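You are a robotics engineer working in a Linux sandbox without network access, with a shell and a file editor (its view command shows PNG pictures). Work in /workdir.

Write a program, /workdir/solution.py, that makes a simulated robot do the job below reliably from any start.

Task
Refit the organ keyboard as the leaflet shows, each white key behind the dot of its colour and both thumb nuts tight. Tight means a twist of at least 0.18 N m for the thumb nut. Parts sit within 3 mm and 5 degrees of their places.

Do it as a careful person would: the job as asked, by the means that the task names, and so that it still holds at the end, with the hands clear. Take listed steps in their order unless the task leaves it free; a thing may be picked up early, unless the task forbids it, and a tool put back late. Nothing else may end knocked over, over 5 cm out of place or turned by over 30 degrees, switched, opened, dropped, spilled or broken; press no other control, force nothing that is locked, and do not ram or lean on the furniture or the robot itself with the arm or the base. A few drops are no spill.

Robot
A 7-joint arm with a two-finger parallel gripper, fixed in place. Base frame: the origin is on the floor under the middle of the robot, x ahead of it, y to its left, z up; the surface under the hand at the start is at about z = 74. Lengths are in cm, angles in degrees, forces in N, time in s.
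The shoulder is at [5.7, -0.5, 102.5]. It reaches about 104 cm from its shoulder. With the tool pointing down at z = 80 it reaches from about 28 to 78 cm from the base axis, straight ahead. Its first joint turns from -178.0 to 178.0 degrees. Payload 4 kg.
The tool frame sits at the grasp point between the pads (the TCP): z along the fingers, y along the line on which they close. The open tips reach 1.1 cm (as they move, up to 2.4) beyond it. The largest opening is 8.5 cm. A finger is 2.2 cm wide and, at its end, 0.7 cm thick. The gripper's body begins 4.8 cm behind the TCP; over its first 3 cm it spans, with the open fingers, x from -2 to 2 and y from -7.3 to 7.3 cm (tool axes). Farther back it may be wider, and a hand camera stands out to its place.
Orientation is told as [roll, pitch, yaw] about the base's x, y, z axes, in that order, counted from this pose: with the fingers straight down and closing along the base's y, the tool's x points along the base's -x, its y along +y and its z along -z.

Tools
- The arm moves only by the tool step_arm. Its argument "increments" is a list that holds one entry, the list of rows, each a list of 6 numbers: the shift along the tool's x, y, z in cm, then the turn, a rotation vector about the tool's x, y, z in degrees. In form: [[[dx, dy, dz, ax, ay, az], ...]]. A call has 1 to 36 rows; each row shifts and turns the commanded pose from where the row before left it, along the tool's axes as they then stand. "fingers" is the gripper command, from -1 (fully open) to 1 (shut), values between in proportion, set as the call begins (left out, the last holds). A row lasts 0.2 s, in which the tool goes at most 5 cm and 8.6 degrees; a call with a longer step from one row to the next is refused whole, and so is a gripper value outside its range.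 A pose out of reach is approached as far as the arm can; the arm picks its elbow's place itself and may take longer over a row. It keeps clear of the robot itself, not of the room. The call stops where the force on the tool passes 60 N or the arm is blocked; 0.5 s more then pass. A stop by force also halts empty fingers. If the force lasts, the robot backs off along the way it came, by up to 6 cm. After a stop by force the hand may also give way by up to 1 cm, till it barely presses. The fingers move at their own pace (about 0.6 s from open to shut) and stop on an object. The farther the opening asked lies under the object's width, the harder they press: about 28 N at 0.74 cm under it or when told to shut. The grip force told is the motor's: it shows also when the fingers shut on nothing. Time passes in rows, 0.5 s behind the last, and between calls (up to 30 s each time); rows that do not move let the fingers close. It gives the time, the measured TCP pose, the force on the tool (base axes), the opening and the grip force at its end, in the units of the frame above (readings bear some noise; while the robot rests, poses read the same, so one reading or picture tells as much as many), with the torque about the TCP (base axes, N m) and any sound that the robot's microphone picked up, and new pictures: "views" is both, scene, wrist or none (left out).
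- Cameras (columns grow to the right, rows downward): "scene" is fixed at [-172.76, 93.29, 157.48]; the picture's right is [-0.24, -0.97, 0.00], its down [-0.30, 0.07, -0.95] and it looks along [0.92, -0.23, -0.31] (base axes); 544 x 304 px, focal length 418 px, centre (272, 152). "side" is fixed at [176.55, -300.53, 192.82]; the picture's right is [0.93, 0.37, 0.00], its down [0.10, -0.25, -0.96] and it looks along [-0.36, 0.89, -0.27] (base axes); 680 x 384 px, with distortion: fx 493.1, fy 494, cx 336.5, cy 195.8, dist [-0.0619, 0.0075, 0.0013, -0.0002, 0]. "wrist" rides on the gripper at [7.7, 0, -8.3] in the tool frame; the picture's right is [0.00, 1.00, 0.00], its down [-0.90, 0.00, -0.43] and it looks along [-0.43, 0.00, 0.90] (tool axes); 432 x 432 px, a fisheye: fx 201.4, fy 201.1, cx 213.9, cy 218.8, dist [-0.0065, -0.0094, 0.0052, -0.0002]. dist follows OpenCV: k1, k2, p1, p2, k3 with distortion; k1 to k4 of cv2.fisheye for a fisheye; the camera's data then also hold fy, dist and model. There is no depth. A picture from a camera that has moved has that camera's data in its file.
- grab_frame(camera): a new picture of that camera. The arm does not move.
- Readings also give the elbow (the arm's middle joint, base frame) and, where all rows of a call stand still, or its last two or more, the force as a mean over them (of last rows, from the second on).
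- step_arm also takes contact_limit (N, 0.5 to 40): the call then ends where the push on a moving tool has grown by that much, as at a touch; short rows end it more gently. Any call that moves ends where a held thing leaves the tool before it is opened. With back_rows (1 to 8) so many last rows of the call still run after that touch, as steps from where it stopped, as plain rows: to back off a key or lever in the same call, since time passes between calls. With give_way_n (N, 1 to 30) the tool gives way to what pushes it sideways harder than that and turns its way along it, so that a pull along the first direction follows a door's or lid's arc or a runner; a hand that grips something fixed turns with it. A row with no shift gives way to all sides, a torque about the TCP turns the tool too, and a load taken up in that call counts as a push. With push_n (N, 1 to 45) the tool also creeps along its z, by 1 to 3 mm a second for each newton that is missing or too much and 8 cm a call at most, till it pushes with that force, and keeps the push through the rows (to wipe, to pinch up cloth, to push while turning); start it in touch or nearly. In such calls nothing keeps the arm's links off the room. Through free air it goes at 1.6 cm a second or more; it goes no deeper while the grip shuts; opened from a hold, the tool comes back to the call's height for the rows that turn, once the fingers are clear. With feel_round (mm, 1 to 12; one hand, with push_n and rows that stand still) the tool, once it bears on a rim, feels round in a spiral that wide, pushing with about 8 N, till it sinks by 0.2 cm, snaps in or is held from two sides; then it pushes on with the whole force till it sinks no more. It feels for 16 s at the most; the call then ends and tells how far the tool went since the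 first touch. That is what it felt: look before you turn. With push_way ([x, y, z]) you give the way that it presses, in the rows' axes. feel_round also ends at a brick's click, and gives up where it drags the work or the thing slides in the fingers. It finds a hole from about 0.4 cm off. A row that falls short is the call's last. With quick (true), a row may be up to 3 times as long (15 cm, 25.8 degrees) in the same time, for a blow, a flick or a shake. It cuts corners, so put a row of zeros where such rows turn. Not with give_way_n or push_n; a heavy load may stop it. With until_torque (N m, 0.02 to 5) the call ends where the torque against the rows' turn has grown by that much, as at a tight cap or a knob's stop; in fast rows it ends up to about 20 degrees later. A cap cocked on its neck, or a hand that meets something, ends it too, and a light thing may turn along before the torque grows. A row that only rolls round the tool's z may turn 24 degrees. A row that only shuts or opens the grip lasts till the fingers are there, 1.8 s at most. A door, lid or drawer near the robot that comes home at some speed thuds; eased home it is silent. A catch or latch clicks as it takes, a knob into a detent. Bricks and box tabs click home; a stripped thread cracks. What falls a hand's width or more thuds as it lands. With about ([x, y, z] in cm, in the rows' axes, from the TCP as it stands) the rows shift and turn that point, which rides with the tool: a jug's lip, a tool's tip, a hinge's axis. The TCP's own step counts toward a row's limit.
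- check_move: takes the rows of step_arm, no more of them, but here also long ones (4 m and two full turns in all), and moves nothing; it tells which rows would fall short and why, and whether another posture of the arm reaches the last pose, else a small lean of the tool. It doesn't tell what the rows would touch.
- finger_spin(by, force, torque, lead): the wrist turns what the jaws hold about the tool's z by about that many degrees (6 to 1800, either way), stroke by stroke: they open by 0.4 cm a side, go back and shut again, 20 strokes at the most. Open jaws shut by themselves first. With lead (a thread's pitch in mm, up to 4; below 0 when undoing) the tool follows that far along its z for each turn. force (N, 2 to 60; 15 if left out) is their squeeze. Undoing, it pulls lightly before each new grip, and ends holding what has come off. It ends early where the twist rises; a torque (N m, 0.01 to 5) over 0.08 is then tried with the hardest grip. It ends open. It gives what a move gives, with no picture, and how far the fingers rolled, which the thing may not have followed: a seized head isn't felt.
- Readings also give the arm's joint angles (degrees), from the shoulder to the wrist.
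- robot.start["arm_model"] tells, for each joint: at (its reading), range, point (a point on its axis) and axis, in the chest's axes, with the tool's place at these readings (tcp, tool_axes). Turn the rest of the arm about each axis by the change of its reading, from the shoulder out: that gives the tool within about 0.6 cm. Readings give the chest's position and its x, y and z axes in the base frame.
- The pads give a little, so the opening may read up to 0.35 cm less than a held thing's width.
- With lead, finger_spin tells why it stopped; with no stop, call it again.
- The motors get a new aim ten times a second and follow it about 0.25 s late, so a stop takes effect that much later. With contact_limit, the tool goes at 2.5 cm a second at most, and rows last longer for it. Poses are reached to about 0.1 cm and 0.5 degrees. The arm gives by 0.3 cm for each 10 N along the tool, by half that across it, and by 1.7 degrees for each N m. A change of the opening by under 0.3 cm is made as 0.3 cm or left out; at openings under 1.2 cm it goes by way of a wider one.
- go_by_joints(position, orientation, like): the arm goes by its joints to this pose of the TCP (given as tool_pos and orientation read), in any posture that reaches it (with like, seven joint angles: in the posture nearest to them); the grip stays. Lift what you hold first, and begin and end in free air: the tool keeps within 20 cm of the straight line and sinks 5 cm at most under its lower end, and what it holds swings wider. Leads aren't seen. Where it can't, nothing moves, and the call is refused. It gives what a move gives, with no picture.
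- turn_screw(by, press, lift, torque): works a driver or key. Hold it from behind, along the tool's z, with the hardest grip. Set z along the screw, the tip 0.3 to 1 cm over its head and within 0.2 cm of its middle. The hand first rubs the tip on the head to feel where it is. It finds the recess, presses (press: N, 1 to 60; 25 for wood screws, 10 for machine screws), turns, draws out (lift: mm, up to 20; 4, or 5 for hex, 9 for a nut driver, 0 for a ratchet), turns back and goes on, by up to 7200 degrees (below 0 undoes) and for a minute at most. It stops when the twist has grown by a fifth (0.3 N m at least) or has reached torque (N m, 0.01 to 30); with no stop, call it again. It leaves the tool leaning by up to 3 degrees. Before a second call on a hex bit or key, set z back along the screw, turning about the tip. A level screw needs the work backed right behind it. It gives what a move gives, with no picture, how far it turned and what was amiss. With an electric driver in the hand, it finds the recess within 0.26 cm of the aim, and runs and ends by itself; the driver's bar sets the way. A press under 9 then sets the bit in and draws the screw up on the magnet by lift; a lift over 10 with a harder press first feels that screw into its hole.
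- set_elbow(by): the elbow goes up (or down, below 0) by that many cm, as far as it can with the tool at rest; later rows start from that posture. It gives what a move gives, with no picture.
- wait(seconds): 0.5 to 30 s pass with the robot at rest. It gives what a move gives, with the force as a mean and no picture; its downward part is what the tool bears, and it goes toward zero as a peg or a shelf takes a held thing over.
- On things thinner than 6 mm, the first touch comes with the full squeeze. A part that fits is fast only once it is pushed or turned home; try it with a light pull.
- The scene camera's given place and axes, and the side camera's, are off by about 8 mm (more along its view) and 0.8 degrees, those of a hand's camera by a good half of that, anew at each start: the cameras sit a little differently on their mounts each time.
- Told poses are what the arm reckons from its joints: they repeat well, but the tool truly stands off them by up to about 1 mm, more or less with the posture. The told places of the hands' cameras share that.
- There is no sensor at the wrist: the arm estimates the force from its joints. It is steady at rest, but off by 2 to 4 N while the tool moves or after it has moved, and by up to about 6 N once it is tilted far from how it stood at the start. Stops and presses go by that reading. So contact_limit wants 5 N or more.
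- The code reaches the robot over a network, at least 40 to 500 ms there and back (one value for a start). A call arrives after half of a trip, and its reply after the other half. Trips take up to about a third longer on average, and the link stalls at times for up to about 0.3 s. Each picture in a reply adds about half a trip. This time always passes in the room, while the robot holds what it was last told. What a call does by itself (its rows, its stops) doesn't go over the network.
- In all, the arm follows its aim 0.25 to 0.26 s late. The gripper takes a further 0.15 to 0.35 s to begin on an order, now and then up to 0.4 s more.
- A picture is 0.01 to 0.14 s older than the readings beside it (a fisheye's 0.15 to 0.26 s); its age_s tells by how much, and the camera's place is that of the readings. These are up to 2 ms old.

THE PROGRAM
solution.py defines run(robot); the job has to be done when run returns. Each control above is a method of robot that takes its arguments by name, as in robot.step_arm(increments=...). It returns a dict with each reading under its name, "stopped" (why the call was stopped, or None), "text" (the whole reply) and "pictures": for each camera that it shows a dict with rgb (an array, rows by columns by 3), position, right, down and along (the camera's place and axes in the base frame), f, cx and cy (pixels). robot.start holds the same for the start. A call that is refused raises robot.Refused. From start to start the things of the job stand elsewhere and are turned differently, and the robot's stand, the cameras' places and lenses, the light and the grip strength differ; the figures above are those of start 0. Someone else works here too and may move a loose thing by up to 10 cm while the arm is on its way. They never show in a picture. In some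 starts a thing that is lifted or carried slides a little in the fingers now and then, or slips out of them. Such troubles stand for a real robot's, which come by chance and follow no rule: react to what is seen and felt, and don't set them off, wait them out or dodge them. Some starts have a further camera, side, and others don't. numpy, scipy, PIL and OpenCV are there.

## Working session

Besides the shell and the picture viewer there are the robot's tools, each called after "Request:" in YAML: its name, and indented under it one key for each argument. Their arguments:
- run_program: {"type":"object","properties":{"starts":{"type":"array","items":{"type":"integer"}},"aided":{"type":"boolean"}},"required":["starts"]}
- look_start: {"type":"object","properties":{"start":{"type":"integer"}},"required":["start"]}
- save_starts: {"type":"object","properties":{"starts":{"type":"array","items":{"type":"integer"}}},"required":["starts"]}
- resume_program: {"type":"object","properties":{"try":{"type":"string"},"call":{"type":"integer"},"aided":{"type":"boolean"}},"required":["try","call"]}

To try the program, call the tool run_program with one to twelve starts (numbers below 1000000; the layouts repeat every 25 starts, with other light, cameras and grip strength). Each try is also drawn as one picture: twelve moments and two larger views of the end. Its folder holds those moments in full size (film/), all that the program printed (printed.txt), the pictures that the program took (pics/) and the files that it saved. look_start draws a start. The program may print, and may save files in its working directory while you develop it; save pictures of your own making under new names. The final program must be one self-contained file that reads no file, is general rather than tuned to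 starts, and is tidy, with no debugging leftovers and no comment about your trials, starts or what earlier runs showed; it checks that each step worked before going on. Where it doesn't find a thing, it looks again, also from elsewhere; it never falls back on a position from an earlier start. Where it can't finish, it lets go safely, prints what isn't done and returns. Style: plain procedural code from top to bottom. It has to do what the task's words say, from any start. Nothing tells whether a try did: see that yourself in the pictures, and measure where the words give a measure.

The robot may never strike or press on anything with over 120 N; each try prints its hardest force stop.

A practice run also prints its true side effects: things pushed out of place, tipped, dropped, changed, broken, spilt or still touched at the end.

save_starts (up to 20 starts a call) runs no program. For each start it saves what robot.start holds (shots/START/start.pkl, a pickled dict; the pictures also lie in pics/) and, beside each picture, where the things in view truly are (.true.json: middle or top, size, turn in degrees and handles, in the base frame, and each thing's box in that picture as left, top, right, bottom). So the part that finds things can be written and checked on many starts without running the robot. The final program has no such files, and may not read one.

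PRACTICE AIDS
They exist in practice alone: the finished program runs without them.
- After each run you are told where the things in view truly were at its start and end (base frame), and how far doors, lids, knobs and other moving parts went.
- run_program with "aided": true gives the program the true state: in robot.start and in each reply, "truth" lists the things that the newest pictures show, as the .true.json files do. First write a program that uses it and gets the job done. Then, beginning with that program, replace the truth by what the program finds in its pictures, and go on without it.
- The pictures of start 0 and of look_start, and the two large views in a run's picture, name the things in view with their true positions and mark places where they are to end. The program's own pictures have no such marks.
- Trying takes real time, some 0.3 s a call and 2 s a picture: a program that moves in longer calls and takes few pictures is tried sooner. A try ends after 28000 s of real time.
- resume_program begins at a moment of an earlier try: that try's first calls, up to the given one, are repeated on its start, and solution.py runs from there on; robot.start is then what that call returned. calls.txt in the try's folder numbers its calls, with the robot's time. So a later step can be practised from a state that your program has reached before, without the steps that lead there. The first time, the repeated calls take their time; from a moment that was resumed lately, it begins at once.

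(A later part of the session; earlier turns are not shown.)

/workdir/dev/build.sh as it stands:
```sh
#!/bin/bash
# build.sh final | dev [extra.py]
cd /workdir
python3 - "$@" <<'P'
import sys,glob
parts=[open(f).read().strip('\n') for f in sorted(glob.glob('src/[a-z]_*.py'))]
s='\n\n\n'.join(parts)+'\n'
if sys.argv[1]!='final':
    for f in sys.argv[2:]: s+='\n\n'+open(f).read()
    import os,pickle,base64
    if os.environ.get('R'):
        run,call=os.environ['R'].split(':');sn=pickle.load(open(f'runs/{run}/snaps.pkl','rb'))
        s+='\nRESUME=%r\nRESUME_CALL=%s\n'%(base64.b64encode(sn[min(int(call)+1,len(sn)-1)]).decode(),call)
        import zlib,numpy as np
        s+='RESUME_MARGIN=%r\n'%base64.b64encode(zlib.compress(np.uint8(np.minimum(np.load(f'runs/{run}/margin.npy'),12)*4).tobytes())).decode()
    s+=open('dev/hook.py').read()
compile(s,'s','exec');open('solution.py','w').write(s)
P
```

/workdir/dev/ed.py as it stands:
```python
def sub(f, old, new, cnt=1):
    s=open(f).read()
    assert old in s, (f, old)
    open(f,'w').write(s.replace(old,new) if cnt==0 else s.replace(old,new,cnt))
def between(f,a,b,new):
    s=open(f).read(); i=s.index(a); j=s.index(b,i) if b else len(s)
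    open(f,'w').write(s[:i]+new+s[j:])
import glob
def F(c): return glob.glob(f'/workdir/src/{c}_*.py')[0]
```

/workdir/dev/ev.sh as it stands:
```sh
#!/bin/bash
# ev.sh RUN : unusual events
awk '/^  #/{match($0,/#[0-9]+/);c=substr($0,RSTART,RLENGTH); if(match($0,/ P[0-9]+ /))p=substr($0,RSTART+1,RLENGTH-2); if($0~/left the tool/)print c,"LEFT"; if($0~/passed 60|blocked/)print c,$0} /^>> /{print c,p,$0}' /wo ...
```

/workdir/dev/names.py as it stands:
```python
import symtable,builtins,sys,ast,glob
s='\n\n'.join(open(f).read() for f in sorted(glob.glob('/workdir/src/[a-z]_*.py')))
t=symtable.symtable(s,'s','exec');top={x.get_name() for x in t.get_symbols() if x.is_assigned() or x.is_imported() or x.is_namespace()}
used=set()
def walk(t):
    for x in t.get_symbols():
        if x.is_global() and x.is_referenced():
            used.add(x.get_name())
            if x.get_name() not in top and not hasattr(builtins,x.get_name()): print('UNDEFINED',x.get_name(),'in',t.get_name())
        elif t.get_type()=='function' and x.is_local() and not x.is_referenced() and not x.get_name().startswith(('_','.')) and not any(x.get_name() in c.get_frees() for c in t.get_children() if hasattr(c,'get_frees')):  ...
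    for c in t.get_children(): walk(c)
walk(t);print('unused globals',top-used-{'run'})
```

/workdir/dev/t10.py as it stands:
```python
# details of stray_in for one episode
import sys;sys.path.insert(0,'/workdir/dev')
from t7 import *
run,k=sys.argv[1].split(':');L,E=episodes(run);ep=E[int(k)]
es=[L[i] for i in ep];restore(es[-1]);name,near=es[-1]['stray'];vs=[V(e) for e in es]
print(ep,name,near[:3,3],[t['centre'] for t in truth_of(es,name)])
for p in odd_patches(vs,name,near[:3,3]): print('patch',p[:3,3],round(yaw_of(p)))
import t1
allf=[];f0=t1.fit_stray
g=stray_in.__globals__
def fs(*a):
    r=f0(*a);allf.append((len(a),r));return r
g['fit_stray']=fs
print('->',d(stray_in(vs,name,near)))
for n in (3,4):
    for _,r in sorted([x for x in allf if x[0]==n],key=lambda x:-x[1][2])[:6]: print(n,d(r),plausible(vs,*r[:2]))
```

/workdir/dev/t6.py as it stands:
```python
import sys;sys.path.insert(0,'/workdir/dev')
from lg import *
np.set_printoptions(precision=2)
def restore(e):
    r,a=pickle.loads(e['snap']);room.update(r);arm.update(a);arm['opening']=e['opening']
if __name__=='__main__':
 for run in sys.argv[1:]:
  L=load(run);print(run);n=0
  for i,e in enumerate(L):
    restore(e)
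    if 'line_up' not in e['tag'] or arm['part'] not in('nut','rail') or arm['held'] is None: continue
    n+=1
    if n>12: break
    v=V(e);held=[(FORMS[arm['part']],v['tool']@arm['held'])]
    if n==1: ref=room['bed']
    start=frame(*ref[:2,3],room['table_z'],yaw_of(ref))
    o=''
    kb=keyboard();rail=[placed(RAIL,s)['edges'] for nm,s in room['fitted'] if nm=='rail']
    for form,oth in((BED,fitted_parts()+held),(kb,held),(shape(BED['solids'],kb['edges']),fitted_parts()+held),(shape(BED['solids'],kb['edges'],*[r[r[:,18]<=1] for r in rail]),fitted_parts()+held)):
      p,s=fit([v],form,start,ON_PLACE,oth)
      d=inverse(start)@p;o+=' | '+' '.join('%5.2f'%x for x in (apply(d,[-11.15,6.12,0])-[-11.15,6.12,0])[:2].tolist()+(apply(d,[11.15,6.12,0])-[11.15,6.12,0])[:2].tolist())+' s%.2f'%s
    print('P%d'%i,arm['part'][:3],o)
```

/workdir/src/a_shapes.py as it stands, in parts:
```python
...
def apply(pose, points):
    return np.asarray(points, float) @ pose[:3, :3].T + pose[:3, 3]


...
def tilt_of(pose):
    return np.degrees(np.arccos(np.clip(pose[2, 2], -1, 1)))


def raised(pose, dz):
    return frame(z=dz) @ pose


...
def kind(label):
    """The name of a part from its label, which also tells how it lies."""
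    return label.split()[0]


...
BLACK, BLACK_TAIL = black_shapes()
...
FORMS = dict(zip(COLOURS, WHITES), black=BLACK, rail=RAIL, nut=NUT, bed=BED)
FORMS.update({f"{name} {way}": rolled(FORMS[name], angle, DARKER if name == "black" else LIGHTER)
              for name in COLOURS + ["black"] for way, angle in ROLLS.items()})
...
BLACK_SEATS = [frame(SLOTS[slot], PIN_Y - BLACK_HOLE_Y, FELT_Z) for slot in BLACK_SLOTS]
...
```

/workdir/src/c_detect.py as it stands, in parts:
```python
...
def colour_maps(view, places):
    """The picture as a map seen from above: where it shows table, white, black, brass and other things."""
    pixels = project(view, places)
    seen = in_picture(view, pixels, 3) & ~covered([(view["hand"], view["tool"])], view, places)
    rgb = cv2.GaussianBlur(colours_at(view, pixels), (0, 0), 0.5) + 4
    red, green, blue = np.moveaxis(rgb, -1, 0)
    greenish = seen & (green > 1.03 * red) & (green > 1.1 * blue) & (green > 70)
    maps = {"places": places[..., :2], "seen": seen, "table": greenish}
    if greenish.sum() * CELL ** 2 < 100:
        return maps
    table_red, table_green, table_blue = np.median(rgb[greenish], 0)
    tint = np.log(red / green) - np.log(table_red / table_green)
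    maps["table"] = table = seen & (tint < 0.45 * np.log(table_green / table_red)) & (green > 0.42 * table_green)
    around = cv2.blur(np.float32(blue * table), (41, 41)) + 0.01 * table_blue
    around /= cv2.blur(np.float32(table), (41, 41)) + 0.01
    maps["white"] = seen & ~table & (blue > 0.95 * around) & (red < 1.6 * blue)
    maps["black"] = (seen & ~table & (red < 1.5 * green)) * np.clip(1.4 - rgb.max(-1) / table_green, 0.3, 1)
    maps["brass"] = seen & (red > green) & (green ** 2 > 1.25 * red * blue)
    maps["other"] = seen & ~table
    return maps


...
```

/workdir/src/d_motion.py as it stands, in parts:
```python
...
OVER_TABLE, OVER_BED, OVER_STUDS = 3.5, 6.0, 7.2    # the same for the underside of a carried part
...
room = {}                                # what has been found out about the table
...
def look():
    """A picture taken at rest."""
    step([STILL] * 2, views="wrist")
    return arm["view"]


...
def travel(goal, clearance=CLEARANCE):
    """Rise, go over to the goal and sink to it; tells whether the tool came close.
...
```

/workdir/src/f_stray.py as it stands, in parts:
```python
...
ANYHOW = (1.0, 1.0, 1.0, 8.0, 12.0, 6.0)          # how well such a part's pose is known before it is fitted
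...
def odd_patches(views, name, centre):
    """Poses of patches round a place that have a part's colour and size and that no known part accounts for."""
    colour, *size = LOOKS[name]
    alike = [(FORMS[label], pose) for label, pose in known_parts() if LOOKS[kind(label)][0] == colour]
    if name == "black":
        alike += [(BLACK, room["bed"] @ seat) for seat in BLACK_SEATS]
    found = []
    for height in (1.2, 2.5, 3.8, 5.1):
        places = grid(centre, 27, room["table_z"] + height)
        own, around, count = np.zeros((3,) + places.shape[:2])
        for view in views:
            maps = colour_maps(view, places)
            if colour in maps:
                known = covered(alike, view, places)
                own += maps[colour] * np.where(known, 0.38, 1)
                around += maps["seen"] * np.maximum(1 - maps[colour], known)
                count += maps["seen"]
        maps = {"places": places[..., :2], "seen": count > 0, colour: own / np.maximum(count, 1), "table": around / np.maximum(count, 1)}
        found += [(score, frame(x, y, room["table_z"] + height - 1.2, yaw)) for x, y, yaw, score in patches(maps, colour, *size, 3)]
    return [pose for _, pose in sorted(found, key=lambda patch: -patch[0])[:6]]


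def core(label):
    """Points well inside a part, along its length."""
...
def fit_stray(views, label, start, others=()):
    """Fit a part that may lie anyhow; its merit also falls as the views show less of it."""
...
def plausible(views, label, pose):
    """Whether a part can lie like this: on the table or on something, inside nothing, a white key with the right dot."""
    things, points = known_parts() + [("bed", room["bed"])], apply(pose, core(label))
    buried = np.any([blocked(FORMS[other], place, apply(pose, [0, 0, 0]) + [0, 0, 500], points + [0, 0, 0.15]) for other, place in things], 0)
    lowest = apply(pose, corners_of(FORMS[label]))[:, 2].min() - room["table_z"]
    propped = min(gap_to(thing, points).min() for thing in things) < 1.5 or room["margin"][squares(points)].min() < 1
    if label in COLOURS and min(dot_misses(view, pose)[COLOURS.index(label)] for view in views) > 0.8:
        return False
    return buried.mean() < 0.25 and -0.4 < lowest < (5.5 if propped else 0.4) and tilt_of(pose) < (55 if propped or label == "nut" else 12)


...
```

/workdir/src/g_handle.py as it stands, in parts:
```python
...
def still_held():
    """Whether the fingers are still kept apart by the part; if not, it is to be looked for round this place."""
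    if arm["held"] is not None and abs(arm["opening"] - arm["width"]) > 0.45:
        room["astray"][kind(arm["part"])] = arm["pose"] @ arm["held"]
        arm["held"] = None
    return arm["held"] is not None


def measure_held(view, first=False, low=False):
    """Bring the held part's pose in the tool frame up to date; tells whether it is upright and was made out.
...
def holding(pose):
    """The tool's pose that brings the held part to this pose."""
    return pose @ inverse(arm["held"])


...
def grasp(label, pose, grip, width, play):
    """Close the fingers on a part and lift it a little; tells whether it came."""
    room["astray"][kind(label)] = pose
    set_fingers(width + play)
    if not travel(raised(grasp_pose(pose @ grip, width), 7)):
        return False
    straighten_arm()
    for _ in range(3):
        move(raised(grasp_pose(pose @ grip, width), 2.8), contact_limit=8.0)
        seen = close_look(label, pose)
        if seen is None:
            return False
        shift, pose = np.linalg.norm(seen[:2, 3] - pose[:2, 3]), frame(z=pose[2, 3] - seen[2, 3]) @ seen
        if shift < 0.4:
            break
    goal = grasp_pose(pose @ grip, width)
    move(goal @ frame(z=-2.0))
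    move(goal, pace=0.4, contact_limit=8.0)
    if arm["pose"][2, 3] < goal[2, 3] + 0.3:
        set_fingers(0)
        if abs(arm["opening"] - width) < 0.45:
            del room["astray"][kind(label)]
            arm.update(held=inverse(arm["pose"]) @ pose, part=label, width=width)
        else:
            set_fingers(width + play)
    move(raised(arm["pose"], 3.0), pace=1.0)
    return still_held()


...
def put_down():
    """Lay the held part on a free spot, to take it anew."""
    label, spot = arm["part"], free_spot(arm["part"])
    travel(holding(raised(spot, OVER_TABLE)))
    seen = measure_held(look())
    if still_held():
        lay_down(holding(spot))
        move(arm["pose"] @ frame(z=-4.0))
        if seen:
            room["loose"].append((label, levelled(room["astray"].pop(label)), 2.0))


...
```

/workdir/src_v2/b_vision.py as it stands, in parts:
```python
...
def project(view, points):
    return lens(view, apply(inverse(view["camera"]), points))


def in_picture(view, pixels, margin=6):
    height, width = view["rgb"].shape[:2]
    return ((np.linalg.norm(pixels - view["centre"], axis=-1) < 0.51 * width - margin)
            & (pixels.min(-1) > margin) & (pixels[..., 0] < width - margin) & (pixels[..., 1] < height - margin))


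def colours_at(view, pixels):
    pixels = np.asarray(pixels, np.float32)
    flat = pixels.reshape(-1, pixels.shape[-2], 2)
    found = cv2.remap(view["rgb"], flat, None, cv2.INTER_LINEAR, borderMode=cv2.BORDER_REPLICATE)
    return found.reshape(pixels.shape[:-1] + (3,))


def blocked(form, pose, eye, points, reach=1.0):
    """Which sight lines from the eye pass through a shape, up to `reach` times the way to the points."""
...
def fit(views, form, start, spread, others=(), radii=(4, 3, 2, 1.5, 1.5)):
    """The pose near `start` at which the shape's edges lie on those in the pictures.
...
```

View /tmp/a.png

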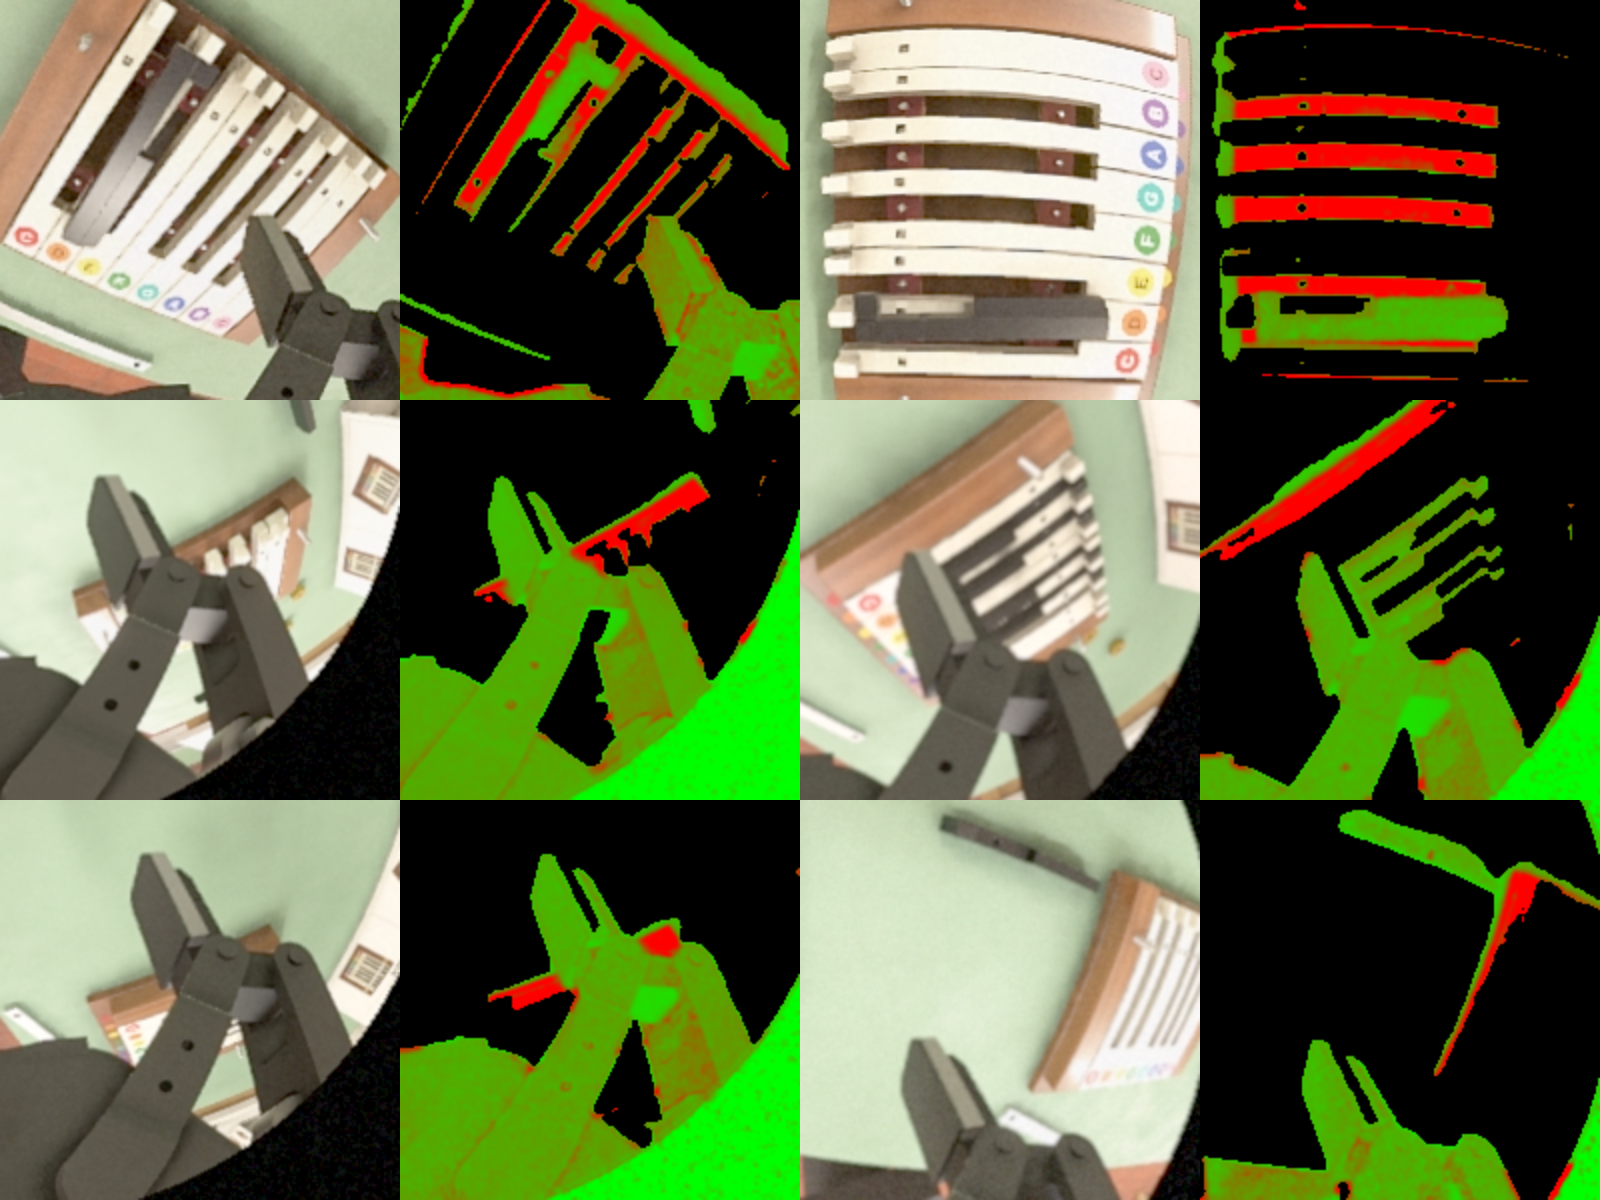

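```bash
cd /workdir && python3 - <<'E'
import sys;sys.path.insert(0,'dev')
from ed import *
between(F('f'),'def fit_stray(','def plausible(','''def fit_stray(views, label, start, others=()):
    """Fit a part that may lie anyhow; its merit also falls as the views show less of it, or show it in a wrong colour."""
    pose, _ = fit(views, FORMS[label], start, np.array(ANYHOW), (), (7, 5, 3))
    pose, share = fit(views, FORMS[label], pose, np.array(ANYHOW) / 2, others, (3, 2, 1.5))
    points = apply(pose, core(label))
    shown = np.array([in_picture(view, project(view, points)) & ~blocked(view["hand"], view["tool"], view["camera"][:3, 3], points)
                      for view in views])
    red, green, blue = np.array([colours_at(view, project(view, points)) for view in views])[shown].T + 4
    wrong = {"black": (red > 1.8 * blue) | (green > 170), "nut": green ** 2 < 1.1 * red * blue}.get(kind(label), red > 2 * blue)
    return label, pose, share * min(0.2 + shown.mean(), 1) * min(1.2 - wrong.sum() / max(len(wrong), 1), 1)


''')
E
cat > /tmp/all.sh <<'E'
cd /workdir
(python3 dev/t7.py 025_start14:0,1,2,3,4,5,6,7,8,9,10,11,12,13,14 025_start13 024_start9 > /tmp/o1.txt 2>&1 &
python3 dev/t7.py 025_start12:0,1,2,3,4,5,6,7,8,9,10,11,12,13,14,15,16,17 025_start15:0,1,2,3,4,5,6,7 023_start8 > /tmp/o2.txt 2>&1; wait)
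cat /tmp/o1.txt /tmp/o2.txt | sed 's/\[[^]]*\] //; s/  */ /g' | cut -c1-120
E
bash /tmp/all.sh
```

```text
start14 0 P15 3s red -> red y-43 t0 m0.97 err 0.5 
start14 1 P36 4s yellow -> yellow y-44 t0 m0.90 err 0.3 
start14 2 P59 4s purple -> purple y-31 t1 m0.99 err 0.3 
start14 3 P82 4s black -> None true [[38.0, 45.5, 78.3]] WAS black facing left y136 t36 m0.00
start14 4 P86 4s black -> None true [[38.0, 45.5, 78.3]] WAS black y-43 t15 m0.00
start14 5 P90 4s black -> black overturned y43 t28 m0.56 err 18.5 WAS black [44.5 40.59 76.24] y-45 t5 m0.00
start14 6 P94 4s black -> None true [[38.0, 45.5, 78.3]] WAS black facing left y-44 t32 m0.00
start14 7 P98 4s black -> None true [[38.0, 45.5, 78.3]] WAS black y-44 t15 m0.00
start14 8 P102 4s black -> black facing right y-42 t10 m0.66 err 0.4 
start14 9 P108 4s black -> black facing right y97 t1 m0.94 err 0.2 
start14 10 P112 4s black -> black y95 t0 m0.93 err 0.1 
start14 11 P117 4s black -> black y98 t1 m0.92 err 0.1 
start14 12 P156 4s black -> black y-44 t8 m0.71 err 0.2 
start14 13 P187 3s nut -> nut y2 t4 m0.82 err 0.2 
start14 14 P198 2s nut -> nut y-1 t4 m0.82 err 0.1 
start13 0 P40 4s green -> green y-33 t3 m0.87 err 0.5 
start13 1 P56 3s purple -> purple y-46 t2 m0.84 err 0.6 
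start13 2 P61 4s purple -> purple facing left y26 t4 m0.83 err 0.5 
start13 3 P67 4s purple -> purple facing left y-178 t5 m0.83 err 0.5 
start13 4 P71 4s purple -> purple y-175 t0 m0.86 err 0.6 
start13 5 P85 4s pink -> pink y-33 t2 m0.92 err 0.2 
start13 6 P91 4s black -> black y156 t1 m0.89 err 0.2 
start13 7 P105 4s black -> black y75 t0 m0.86 err 0.2 
start13 8 P143 3s rail -> rail y57 t1 m0.86 err 0.2 
start13 9 P154 3s nut -> nut y-5 t3 m0.71 err 33.2 
start9 0 P4 4s black -> black y4 t1 m0.84 err 0.2 
start9 1 P8 4s black -> black y7 t1 m0.82 err 0.1 
start9 2 P12 4s black -> black facing left y14 t1 m0.84 err 0.2 
start9 3 P19 3s black -> black facing left y-180 t0 m0.92 err 0.2 
start9 4 P24 3s black -> black y-177 t1 m0.84 err 0.1 
start9 5 P28 3s black -> black y-171 t1 m0.85 err 0.2 
start9 6 P32 3s black -> black facing right y-172 t13 m0.62 err 0.5 
start9 7 P37 4s black -> black y-172 t1 m0.82 err 0.2 
start9 8 P41 4s black -> black y-173 t2 m0.81 err 0.2 
start9 9 P45 4s black -> black y-172 t1 m0.81 err 0.1 
start9 10 P49 4s black -> black y-171 t2 m0.85 err 0.2 
start9 11 P53 3s black -> black y-171 t2 m0.83 err 0.1 
start9 12 P57 3s black -> black y-170 t2 m0.86 err 0.2 
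start9 13 P61 3s black -> black y-168 t1 m0.82 err 0.1 
start9 14 P65 3s black -> black y-168 t2 m0.86 err 0.2 
start9 15 P69 3s black -> black y-168 t1 m0.85 err 0.2 
start9 16 P73 3s black -> black y-167 t2 m0.84 err 0.2 
start9 17 P77 3s black -> black y-167 t1 m0.86 err 0.2 
start9 18 P81 3s black -> black y-167 t1 m0.88 err 0.1 
start9 19 P85 3s black -> black y-167 t1 m0.87 err 0.2 
start9 20 P89 3s black -> black y-166 t1 m0.86 err 0.2 
start9 21 P93 3s black -> black y-165 t1 m0.88 err 0.2 
start9 22 P97 3s black -> black y-164 t1 m0.85 err 0.2 
start9 23 P101 3s black -> black y-164 t2 m0.87 err 0.1 
start9 24 P105 3s black -> black y-163 t1 m0.86 err 0.2 
start9 25 P109 4s black -> black y-163 t2 m0.88 err 0.2 
start9 26 P113 4s black -> black y-162 t1 m0.86 err 0.2 
start9 27 P117 4s black -> black y-161 t1 m0.88 err 0.1 
start9 28 P121 4s black -> black y-160 t1 m0.85 err 0.2 
start12 0 P24 4s orange -> orange y175 t0 m0.90 err 0.3 
start12 1 P66 4s pink -> pink y9 t0 m0.86 err 0.1 
start12 2 P71 4s pink -> pink facing right y36 t16 m0.89 err 0.4 
start12 3 P77 4s pink -> pink facing right y41 t6 m0.67 err 0.5 
start12 4 P81 4s pink -> pink y42 t1 m0.85 err 0.1 
start12 5 P99 4s black -> black y-37 t1 m0.89 err 0.2 
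start12 6 P115 5s black -> black y65 t1 m0.91 err 0.1 
start12 7 P121 4s black -> black y36 t6 m0.74 err 0.2 
start12 8 P145 4s black -> black facing left y-172 t2 m0.96 err 0.1 
start12 9 P151 4s black -> black facing left y176 t2 m0.91 err 0.2 
start12 10 P155 4s black -> black y177 t1 m0.87 err 0.1 
start12 11 P184 3s nut -> nut y-107 t3 m0.74 err 0.1 
start12 12 P188 3s nut -> nut y-1 t4 m0.72 err 0.1 WAS []
start12 13 P209 3s nut -> nut overturned y2 t2 m0.77 
start12 14 P215 3s nut -> nut overturned y-2 t3 m0.73 err 0.2 
start12 15 P219 3s nut -> nut facing left y-116 t7 m0.80 err 0.2 WAS []
start12 16 P223 2s nut -> None true [[36.4, 36.3, 79.5]] 
start12 17 P233 2s nut -> None true 
start15 0 P29 4s yellow -> yellow y-85 t1 m0.95 err 0.4 
start15 1 P51 4s teal -> teal y-86 t0 m0.92 err 0.1 
start15 2 P58 4s blue -> blue y-87 t1 m0.83 err 0.2 
start15 3 P63 3s purple -> purple y-88 t0 m0.91 err 0.2 
start15 4 P106 4s black -> black y-104 t1 m0.84 err 0.2 
start15 5 P111 4s black -> black y135 t1 m0.93 err 0.2 
start15 6 P131 3s nut -> nut y-2 t1 m0.64 err 0.2 WAS []
start15 7 P136 2s nut -> nut y2 t8 m0.71 err 40.3 
start8 0 P110 5s black -> black facing left y-15 t3 m0.89 WAS black [39.43 43.39 77.11] y-54 t35 m0.00
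start8 1 P114 4s black -> None WAS black overturned y20 t55 m0.00
start8 2 P118 4s black -> black facing left y-15 t0 m0.91 WAS black [-7.4 78.29 78.79] y-45 t5 m0.00
start8 3 P121 4s black -> black facing left y-14 t2 m0.94 
start8 4 P127 4s black -> black facing left y-121 t1 m0.96 
start8 5 P131 4s black -> black facing left y-129 t2 m0.94 
start8 6 P135 4s black -> black facing left y-130 t4 m0.94 
start8 7 P139 4s black -> black y-130 t1 m0.89 
start8 8 P158 3s rail -> rail y47 t1 m0.84 
start8 9 P163 3s rail -> rail y47 t1 m0.85 
start8 10 P334 2s nut -> nut y-2 t8 m0.76 WAS nut overturned [52.46 26.78 74. ] y0 t6 m0.00
start8 11 P338 2s nut -> nut y-102 t7 m0.67 WAS nut overturned [52.34 26.8 73.91] y0 t8 m0.00
```

```bash
cd /workdir && python3 dev/t10.py 025_start14:3 | head -16; python3 - <<'E'
import sys;sys.path.insert(0,'dev')
from ed import *
sub(F('f'),"""    if name == "black":
        alike += [(BLACK, room["bed"] @ seat) for seat in BLACK_SEATS]
""","")
sub(F('c'),"""(seen & ~table & (red < 1.5 * green)) *""","""(seen & ~table & (red < 1.5 * green) & (red < 1.9 * blue)) *""")
E
python3 dev/t10.py 025_start14:3 | head -16;  python3 dev/t7.py 025_start14:4,5,6,7,8,12
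```

```text
[82, 83, 84] black [37.6  47.74 78.88] [[36.1, 70.1, 75.2], [27.1, 68.8, 75.2], [72.8, 10.4, 75.2], [38.0, 45.5, 78.3], [65.9, 27.0, 75.2]]
patch [37.6  45.74 76.59] 136
patch [37.6  45.74 75.29] 136
patch [39.85 47.49 73.99] 136
patch [37.6  46.24 77.89] 140
patch [16.85 26.99 76.59] 92
patch [16.6  25.74 75.29] 92
-> None
3 black facing right [37.07 46.33 78.52] y-43 t65 m0.50 False
3 black overturned [37.35 46.04 77.56] y-43 t7 m0.46 True
3 black facing left [37.35 46.18 77.53] y136 t36 m0.45 True
3 black overturned [37.28 46.14 77.58] y137 t5 m0.42 True
3 black overturned [37.61 46.11 76.97] y-42 t7 m0.41 True
3 black [37.45 46.04 77.75] y-42 t3 m0.40 True
4 black facing left [37.83 46.67 77.5 ] y136 t36 m0.51 True
4 black [36.97 46.41 78.26] y-42 t87 m0.49 False
[82, 83, 84] black [37.6  47.74 78.88] [[36.1, 70.1, 75.2], [27.1, 68.8, 75.2], [72.8, 10.4, 75.2], [38.0, 45.5, 78.3], [65.9, 27.0, 75.2]]
patch [37.6  45.74 77.89] 136
patch [37.6  45.74 76.59] 140
patch [16.6  25.74 75.29] 92
patch [17.1  26.99 76.59] 92
patch [17.35 27.74 77.89] 92
patch [16.6  24.74 73.99] 92
-> None
3 black overturned [38.32 45.37 79.52] y135 t18 m0.42 True
3 black facing right [37.92 45.57 78.03] y-42 t13 m0.42 True
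3 black overturned [37.6  46.11 76.96] y-42 t7 m0.41 True
3 black [37.45 46.04 77.72] y-42 t3 m0.40 True
3 black [37.45 46.04 77.74] y-42 t3 m0.40 True
3 black [37.41 46.05 78.02] y137 t9 m0.38 True
4 black [36.97 46.41 78.26] y-42 t86 m0.49 False
4 black [36.97 46.41 78.28] y-42 t85 m0.47 False
start14 4 P86 4s black -> None true [[38.0, 45.5, 78.3]] WAS black [44.47 40.71 76.42] y-43 t15 m0.00
start14 5 P90 4s black -> black overturned [38.11 47.03 75.76] y135 t28 m0.89 err 2.5 WAS black [44.5  40.59 76.24] y-45 t5 m0.00
start14 6 P94 4s black -> black facing right [37.83 45.63 77.67] y-42 t2 m0.60 err 0.4 WAS black facing left [38.87 46.2  77.31] y-44 t32 m0.00
start14 7 P98 4s black -> None true [[38.0, 45.5, 78.3]] WAS black [46.52 38.87 76.62] y-44 t15 m0.00
start14 8 P102 4s black -> black facing right [37.77 45.68 77.64] y-42 t10 m0.66 err 0.4 
start14 12 P156 4s black -> black [45.58 37.88 77.6 ] y-44 t8 m0.71 err 0.2 
```

```bash
cd /workdir && cp src/a_shapes.py /tmp/a_bak.py && sed -i 's/rolled(FORMS\[name\], angle, DARKER if name == "black" else LIGHTER)/rolled(FORMS[name], angle, ANY_STEP if name == "black" else LIGHTER)/' src/a_shapes.py && python3 dev/t10.py 025_start14:3 | tail -13;  python3 dev/t7.py 025_start14:4,5,6,7,8,9,10,11,12
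```

```text
-> black facing right [37.91 45.59 78.  ] y-43 t3 m0.63
3 black facing right [37.91 45.6  77.99] y-43 t3 m0.63 True
3 black facing right [37.95 45.54 78.01] y-42 t11 m0.60 True
3 black overturned [37.34 46.43 78.53] y137 t24 m0.55 True
3 black facing left [37.83 45.68 78.44] y-44 t10 m0.53 True
3 black facing right [37.14 46.4  77.89] y140 t63 m0.50 False
3 black facing right [37.11 46.43 78.18] y135 t58 m0.50 False
4 black facing right [37.91 45.59 78.  ] y-43 t3 m0.63 True
4 black facing right [37.9  45.6  77.99] y-43 t4 m0.62 True
4 black facing right [37.91 45.59 77.99] y-43 t3 m0.61 True
4 black facing right [37.92 45.58 78.02] y-43 t3 m0.61 True
4 black facing right [37.68 45.81 78.19] y-42 t21 m0.60 True
4 black facing right [38.21 45.48 78.72] y-41 t32 m0.59 True
start14 4 P86 4s black -> black facing right [37.83 45.63 77.77] y-42 t2 m0.76 err 0.4 WAS black [44.47 40.71 76.42] y-43 t15 m0.00
start14 5 P90 4s black -> black overturned [37.86 47.2  75.54] y-45 t19 m0.89 err 2.7 WAS black [44.5  40.59 76.24] y-45 t5 m0.00
start14 6 P94 4s black -> black facing right [37.85 45.61 77.69] y-42 t1 m0.83 err 0.4 WAS black facing left [38.87 46.2  77.31] y-44 t32 m0.00
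start14 7 P98 4s black -> black facing right [37.87 45.62 77.69] y-42 t1 m0.83 err 0.4 WAS black [46.52 38.87 76.62] y-44 t15 m0.00
start14 8 P102 4s black -> black facing right [37.79 45.65 77.63] y-41 t3 m0.80 err 0.4 
start14 9 P108 4s black -> black facing right [53.26 19.31 73.9 ] y97 t0 m0.94 err 0.2 
start14 10 P112 4s black -> black [53.74 18.46 73.98] y95 t0 m0.93 err 0.1 
start14 11 P117 5s black -> black [54.67 18.2  73.97] y98 t1 m0.92 err 0.1 
start14 12 P156 5s black -> black [45.58 37.88 77.6 ] y-44 t8 m0.71 err 0.2 
```

```bash
cd /workdir && python3 - <<'E'
import sys;sys.path.insert(0,'dev')
from ed import *
sub(F('f'),"""    return buried.mean() < 0.25 and -0.4 < lowest < (5.5 if propped else 0.4) and tilt_of(pose) < (55 if propped or label == "nut" else 12)
""","""    if buried.mean() > (0.4 if label == "nut" else 0.08):
        return False
    return -0.4 < lowest < (5.5 if propped else 0.4) and tilt_of(pose) < (55 if propped or label == "nut" else 12)
""")
E
cp /tmp/o1.txt /tmp/p1.txt; cp /tmp/o2.txt /tmp/p2.txt; bash /tmp/all.sh > /tmp/new.txt; cat /tmp/p1.txt /tmp/p2.txt | sed 's/\[[^]]*\] //; s/  */ /g' | cut -c1-120 > /tmp/old.txt; python3 - <<'E'
import re
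for a,b in zip(open('/tmp/old.txt'),open('/tmp/new.txt')):
    f=lambda s:re.sub(r' y-?\d+ t\d+ m.*|\d+s ','',s.split(' WAS')[0]).strip()
    m=lambda s:float((re.findall(r' m(\d\.\d\d)',s)+[0])[0])
    if f(a)!=f(b) or abs(m(a)-m(b))>.05: print(a.split(' WAS')[0].strip(),'  ==>',b.split('->')[1].split(' WAS')[0].strip())
E
```

```text
start14 3 P82 4s black -> None true [[38.0, 45.5, 78.3]]   ==> black facing right y-43 t3 m0.63 err 0.4
start14 4 P86 4s black -> None true [[38.0, 45.5, 78.3]]   ==> black facing right y-42 t2 m0.76 err 0.4
start14 5 P90 4s black -> black overturned y43 t28 m0.56 err 18.5   ==> black facing right y-42 t2 m0.80 err 0.4
start14 6 P94 4s black -> None true [[38.0, 45.5, 78.3]]   ==> black facing right y-42 t1 m0.83 err 0.4
start14 7 P98 4s black -> None true [[38.0, 45.5, 78.3]]   ==> black facing right y-42 t1 m0.83 err 0.4
start14 8 P102 4s black -> black facing right y-42 t10 m0.66 err 0.4   ==> black facing right y-41 t3 m0.80 err 0.4
start9 2 P12 4s black -> black facing left y14 t1 m0.84 err 0.2   ==> black facing left y14 t1 m0.90 err 0.2
start9 6 P32 3s black -> black facing right y-172 t13 m0.62 err 0.5   ==> black y-172 t35 m0.84 err 0.2
start8 0 P110 5s black -> black facing left y-15 t3 m0.89   ==> black facing left y-15 t3 m0.96
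```

```bash
cd /workdir && python3 - <<'E'
import sys;sys.path.insert(0,'dev')
from ed import *
sub(F('g'),"""    travel(holding(raised(spot, OVER_TABLE)))
    seen = measure_held(look())
""","""    for _ in range(3):
        if not still_held() or travel(holding(raised(spot, OVER_TABLE))):
            break
    seen = measure_held(look())
""")
E
python3 dev/names.py 2>&1 | grep -v "unused local" | head; grep -n "#95[0-3] " runs/025_start12/trace.txt | cut -c1-150; R=025_start12:951 dev/build.sh dev
```

```text
unused globals {'ROLLS', 'middle_grip', 'white_shape'}
1369:  #950 t=2133 do_stage/install/turn_over/move p=[51.85 10.12 78.74] pol=[ 12.  47.  49.  53. -46.] w=3.77 F=[-0.7  2.7  0.3] j3,7=-67,60  
1370:  #951 t=2137 do_stage/install/turn_over/move p=[54.92 15.76 84.62] pol=[18. 51. 44. -8.  8.] w=3.77 F=[0.8 0.8 0.8] j3,7=-31,18  
1372:  #952 t=2139 do_stage/install/whereabouts/find_stray/set_fingers p=[54.9  15.77 84.6 ] pol=[18. 51. 44. -8.  9.] w=8.52 F=[0.6 0.5 0.7] j3,7=-32
1373:  #953 t=2140 do_stage/install/whereabouts/find_stray/travel/swing p=[54.91 15.78 89.08] pol=[18. 51. 44. -8.  8.] w=8.52 F=[-0.5  0.5  0.7] j3,7
```

Request:
resume_program:
  try: "025_start12"
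  call: 951
  aided: true

```text
start 12: the program ran to its end; ended at 2811 s after 222 calls; force stops 0; side effects: none; picture: runs/026_start12/film.png
truly, at the start (base frame, cm): key bed middle [49.1, 37.9, 77.0], turned 36.0 degrees; red dot key middle [65.3, 9.2, 75.2], turned -43.0 degrees; orange dot key middle [31.1, 41.7, 75.2], turned -45.0 degrees; yellow dot key middle [52.1, 20.0, 75.2], turned -45.0 degrees; green dot key middle [20.3, 55.2, 75.2], turned -38.0 degrees; teal dot key middle [24.5, 42.4, 75.2], turned -36.0 degrees; blue dot key middle [68.9, 5.7, 75.2], turned -38.0 degrees; purple dot key middle [21.8, 48.4, 75.2], turned -50.0 degrees; pink dot key middle [59.6, 13.4, 75.2], turned -54.0 degrees; black key middle [35.7, 57.5, 75.2], turned 52.0 degrees; black key middle [45.2, 63.4, 75.2], turned 50.0 degrees; black key middle [79.0, 2.7, 75.2], turned -44.0 degrees; black key middle [20.0, 68.6, 75.2], turned -40.0 degrees; black key middle [68.1, 26.1, 75.2], turned -138.0 degrees; key rail middle [32.5, 22.1, 74.5], turned -46.0 degrees; thumb nut middle [72.1, 33.4, 74.7], turned -131.0 degrees
truly, at the end (base frame, cm): key bed middle [49.0, 37.9, 77.0], turned 36.0 degrees; red dot key middle [41.9, 33.7, 77.7], turned 36.0 degrees; orange dot key middle [43.8, 35.1, 77.7], turned 36.0 degrees; yellow dot key middle [45.7, 36.5, 77.7], turned 36.0 degrees; green dot key middle [47.6, 37.8, 77.7], turned 36.0 degrees; teal dot key middle [49.5, 39.2, 77.7], turned 36.0 degrees; blue dot key middle [51.4, 40.6, 77.7], turned 36.0 degrees; purple dot key middle [53.3, 42.0, 77.7], turned 36.0 degrees; pink dot key middle [55.2, 43.4, 77.7], turned 36.0 degrees; black key middle [41.3, 36.2, 77.7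], turned 36.0 degrees; black key middle [51.2, 43.4, 77.7], turned 36.0 degrees; black key middle [46.9, 40.3, 77.7], turned 36.0 degrees; black key middle [43.5, 37.8, 77.7], turned 36.0 degrees; black key middle [49.0, 41.8, 77.7], turned 36.0 degrees; key rail middle [45.4, 42.8, 78.3], turned 36.0 degrees; thumb nut middle [54.4, 49.4, 79.5], turned 2.0 degrees
The keyboard is refitted and both thumb nuts are tight.
cpu 28.077389493
```

```bash
cd /workdir && dev/ev.sh 026_start12 | head -50
```

```text
#966 P4 NOT THERE nut share 0.17
#966 P4 PICK nut False
#974 P7 STRAY nut None
#995 P15 NOT THERE nut share 0.10
#995 P15 PICK nut False
#1003 P18 STRAY nut ('nut facing left', ([53.85, 14.71, 73.79]), (-117.3), 'tilt 1 share 0.94')
#1019 P19 TURNED nut facing left
#1028 P22 STRAY nut ('nut', ([53.23, 13.76, 73.95]), (2.0), 'tilt 6 share 0.71')
#1041 LEFT
#1041 P24 LOWER nut False
#1049 P27 STRAY nut ('nut overturned', ([50.71, 18.77, 73.83]), (1.0), 'tilt 1 share 0.72')
#1065 P28 TURNED nut overturned
#1074 P31 STRAY nut ('nut facing left', ([50.32, 18.06, 73.84]), (-104.0), 'tilt 2 share 0.86')
#1074 P31 GRIP nut facing left [0. 0. 0.] 1.5
#1092 P34 PUT
#1100 P37 STRAY nut ('nut facing left', ([59.5 , 19.8 , 73.84]), (-100.4), 'tilt 2 share 0.89')
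#1116 P38 TURNED nut facing left
#1125 P41 STRAY nut ('nut', ([59.34, 18.79, 73.93]), (-99.6), 'tilt 10 share 0.70')
   -> nut
```

```bash
cd /workdir && awk '/#1029 /,/#1043 /' runs/026_start12/trace.txt | cut -c1-220; grep -c "left the too" runs/02[35]_*/trace.txt
```

```text
  #1029 t=2308 do_stage/install/pick_up/grasp/set_fingers p=[53.92 14.88 89.07] pol=[  17.   50. -100.   -0.    0.] w=4.08 F=[0.1 1.6 1.3] j3,7=-6,-103  
  #1030 t=2316 do_stage/install/pick_up/grasp/travel/swing p=[53.1  13.67 89.02] pol=[ 16.  49. 136.  -0.  -0.] w=4.08 F=[0.3 0.5 1.4] j3,7=-65,97  
  #1031 t=2318 do_stage/install/pick_up/grasp/travel/swing p=[53.14 13.77 83.86] pol=[ 16.  49. 136.  -0.   0.] w=4.08 F=[ 0.5 -0.2  1.6] j3,7=-62,94  
  #1032 t=2320 do_stage/install/pick_up/grasp/straighten_arm p=[53.16 13.79 83.91] pol=[ 16.  49. 136.  -0.   0.] w=4.08 F=[0.  0.4 1.4] j3,7=0,136  
  #1033 t=2323 do_stage/install/pick_up/grasp/move p=[53.23 13.7  79.62] pol=[ 16.  49. 136.  -0.   0.] w=4.08 F=[0.2 0.5 2.3] j3,7=-0,136  
  #1034 t=2324 do_stage/install/pick_up/grasp/close_look/look P23 p=[53.4  13.8  79.64] pol=[ 16.  49. 136.   0.   0.] w=4.08 F=[0.1 0.4 2.3] j3,7=-0,136  
  #1035 t=2325 do_stage/install/pick_up/grasp/move p=[53.15 13.66 78.84] pol=[ 16.  49. 136.   0.   0.] w=4.08 F=[0.9 0.7 1.7] j3,7=1,137  
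  #1036 t=2327 do_stage/install/pick_up/grasp/move p=[53.2  13.66 76.83] pol=[ 16.  49. 136.   0.  -0.] w=4.08 F=[0.6 0.6 2.8] j3,7=1,136  
  #1037 t=2329 do_stage/install/pick_up/grasp/set_fingers p=[53.2  13.67 76.83] pol=[ 16.  49. 135.   0.  -0.] w=2.40 F=[0.6 0.7 2.4] j3,7=1,136  
  #1038 t=2331 do_stage/install/pick_up/grasp/move p=[53.21 13.7  79.89] pol=[ 16.  49. 135.   0.  -0.] w=2.40 F=[0.1 0.7 0. ] j3,7=0,136  
  #1039 t=2332 do_stage/install/pick_up/look P24 p=[53.12 13.64 79.81] pol=[ 16.  49. 135.   0.  -0.] w=2.40 F=[0.2 0.6 0.1] j3,7=0,136  
>> held nut [-0.02 -0.04  0.03 -0.08 -0.    0.  ] True share 0.85
>> PICK nut True
  #1040 t=2333 do_stage/install/lower_in/travel/swing p=[53.16 13.66 80.36] pol=[ 16.  49. 135.  -0.  -0.] w=2.40 F=[-0.5  1.2 -0.5] j3,7=0,136  
  #1041 t=2336 do_stage/install/lower_in/travel/swing p=[53.06 13.56 80.32] pol=[16. 49. 85.  0.  0.] w=0.00 F=[-0.6  0.6  1.5] j3,7=14,96 stopped in row 9: the held thing left the tool; the commanded pose is  
>> LOWER nut False
  #1042 t=2338 do_stage/install/whereabouts/find_stray/set_fingers p=[53.05 13.56 80.31] pol=[16. 49. 85.  0.  0.] w=8.52 F=[-0.7  0.6  1.6] j3,7=14,96  
  #1043 t=2339 do_stage/install/whereabouts/find_stray/travel/swing p=[53.03 13.59 88.98] pol=[16. 49. 85. -0.  0.] w=8.52 F=[-1.3  0.9  0.4] j3,7=15,93  
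runs/023_start11/trace.txt:0
runs/023_start7/trace.txt:0
runs/023_start8/trace.txt:4
runs/023_start9/trace.txt:0
runs/025_start12/trace.txt:3
runs/025_start13/trace.txt:0
runs/025_start14/trace.txt:2
runs/025_start15/trace.txt:1
```

```bash
cd /workdir && rm -rf src_v3 && cp -r src src_v3 && dev/build.sh dev && grep -c INJECT solution.py
```

```text
3
```

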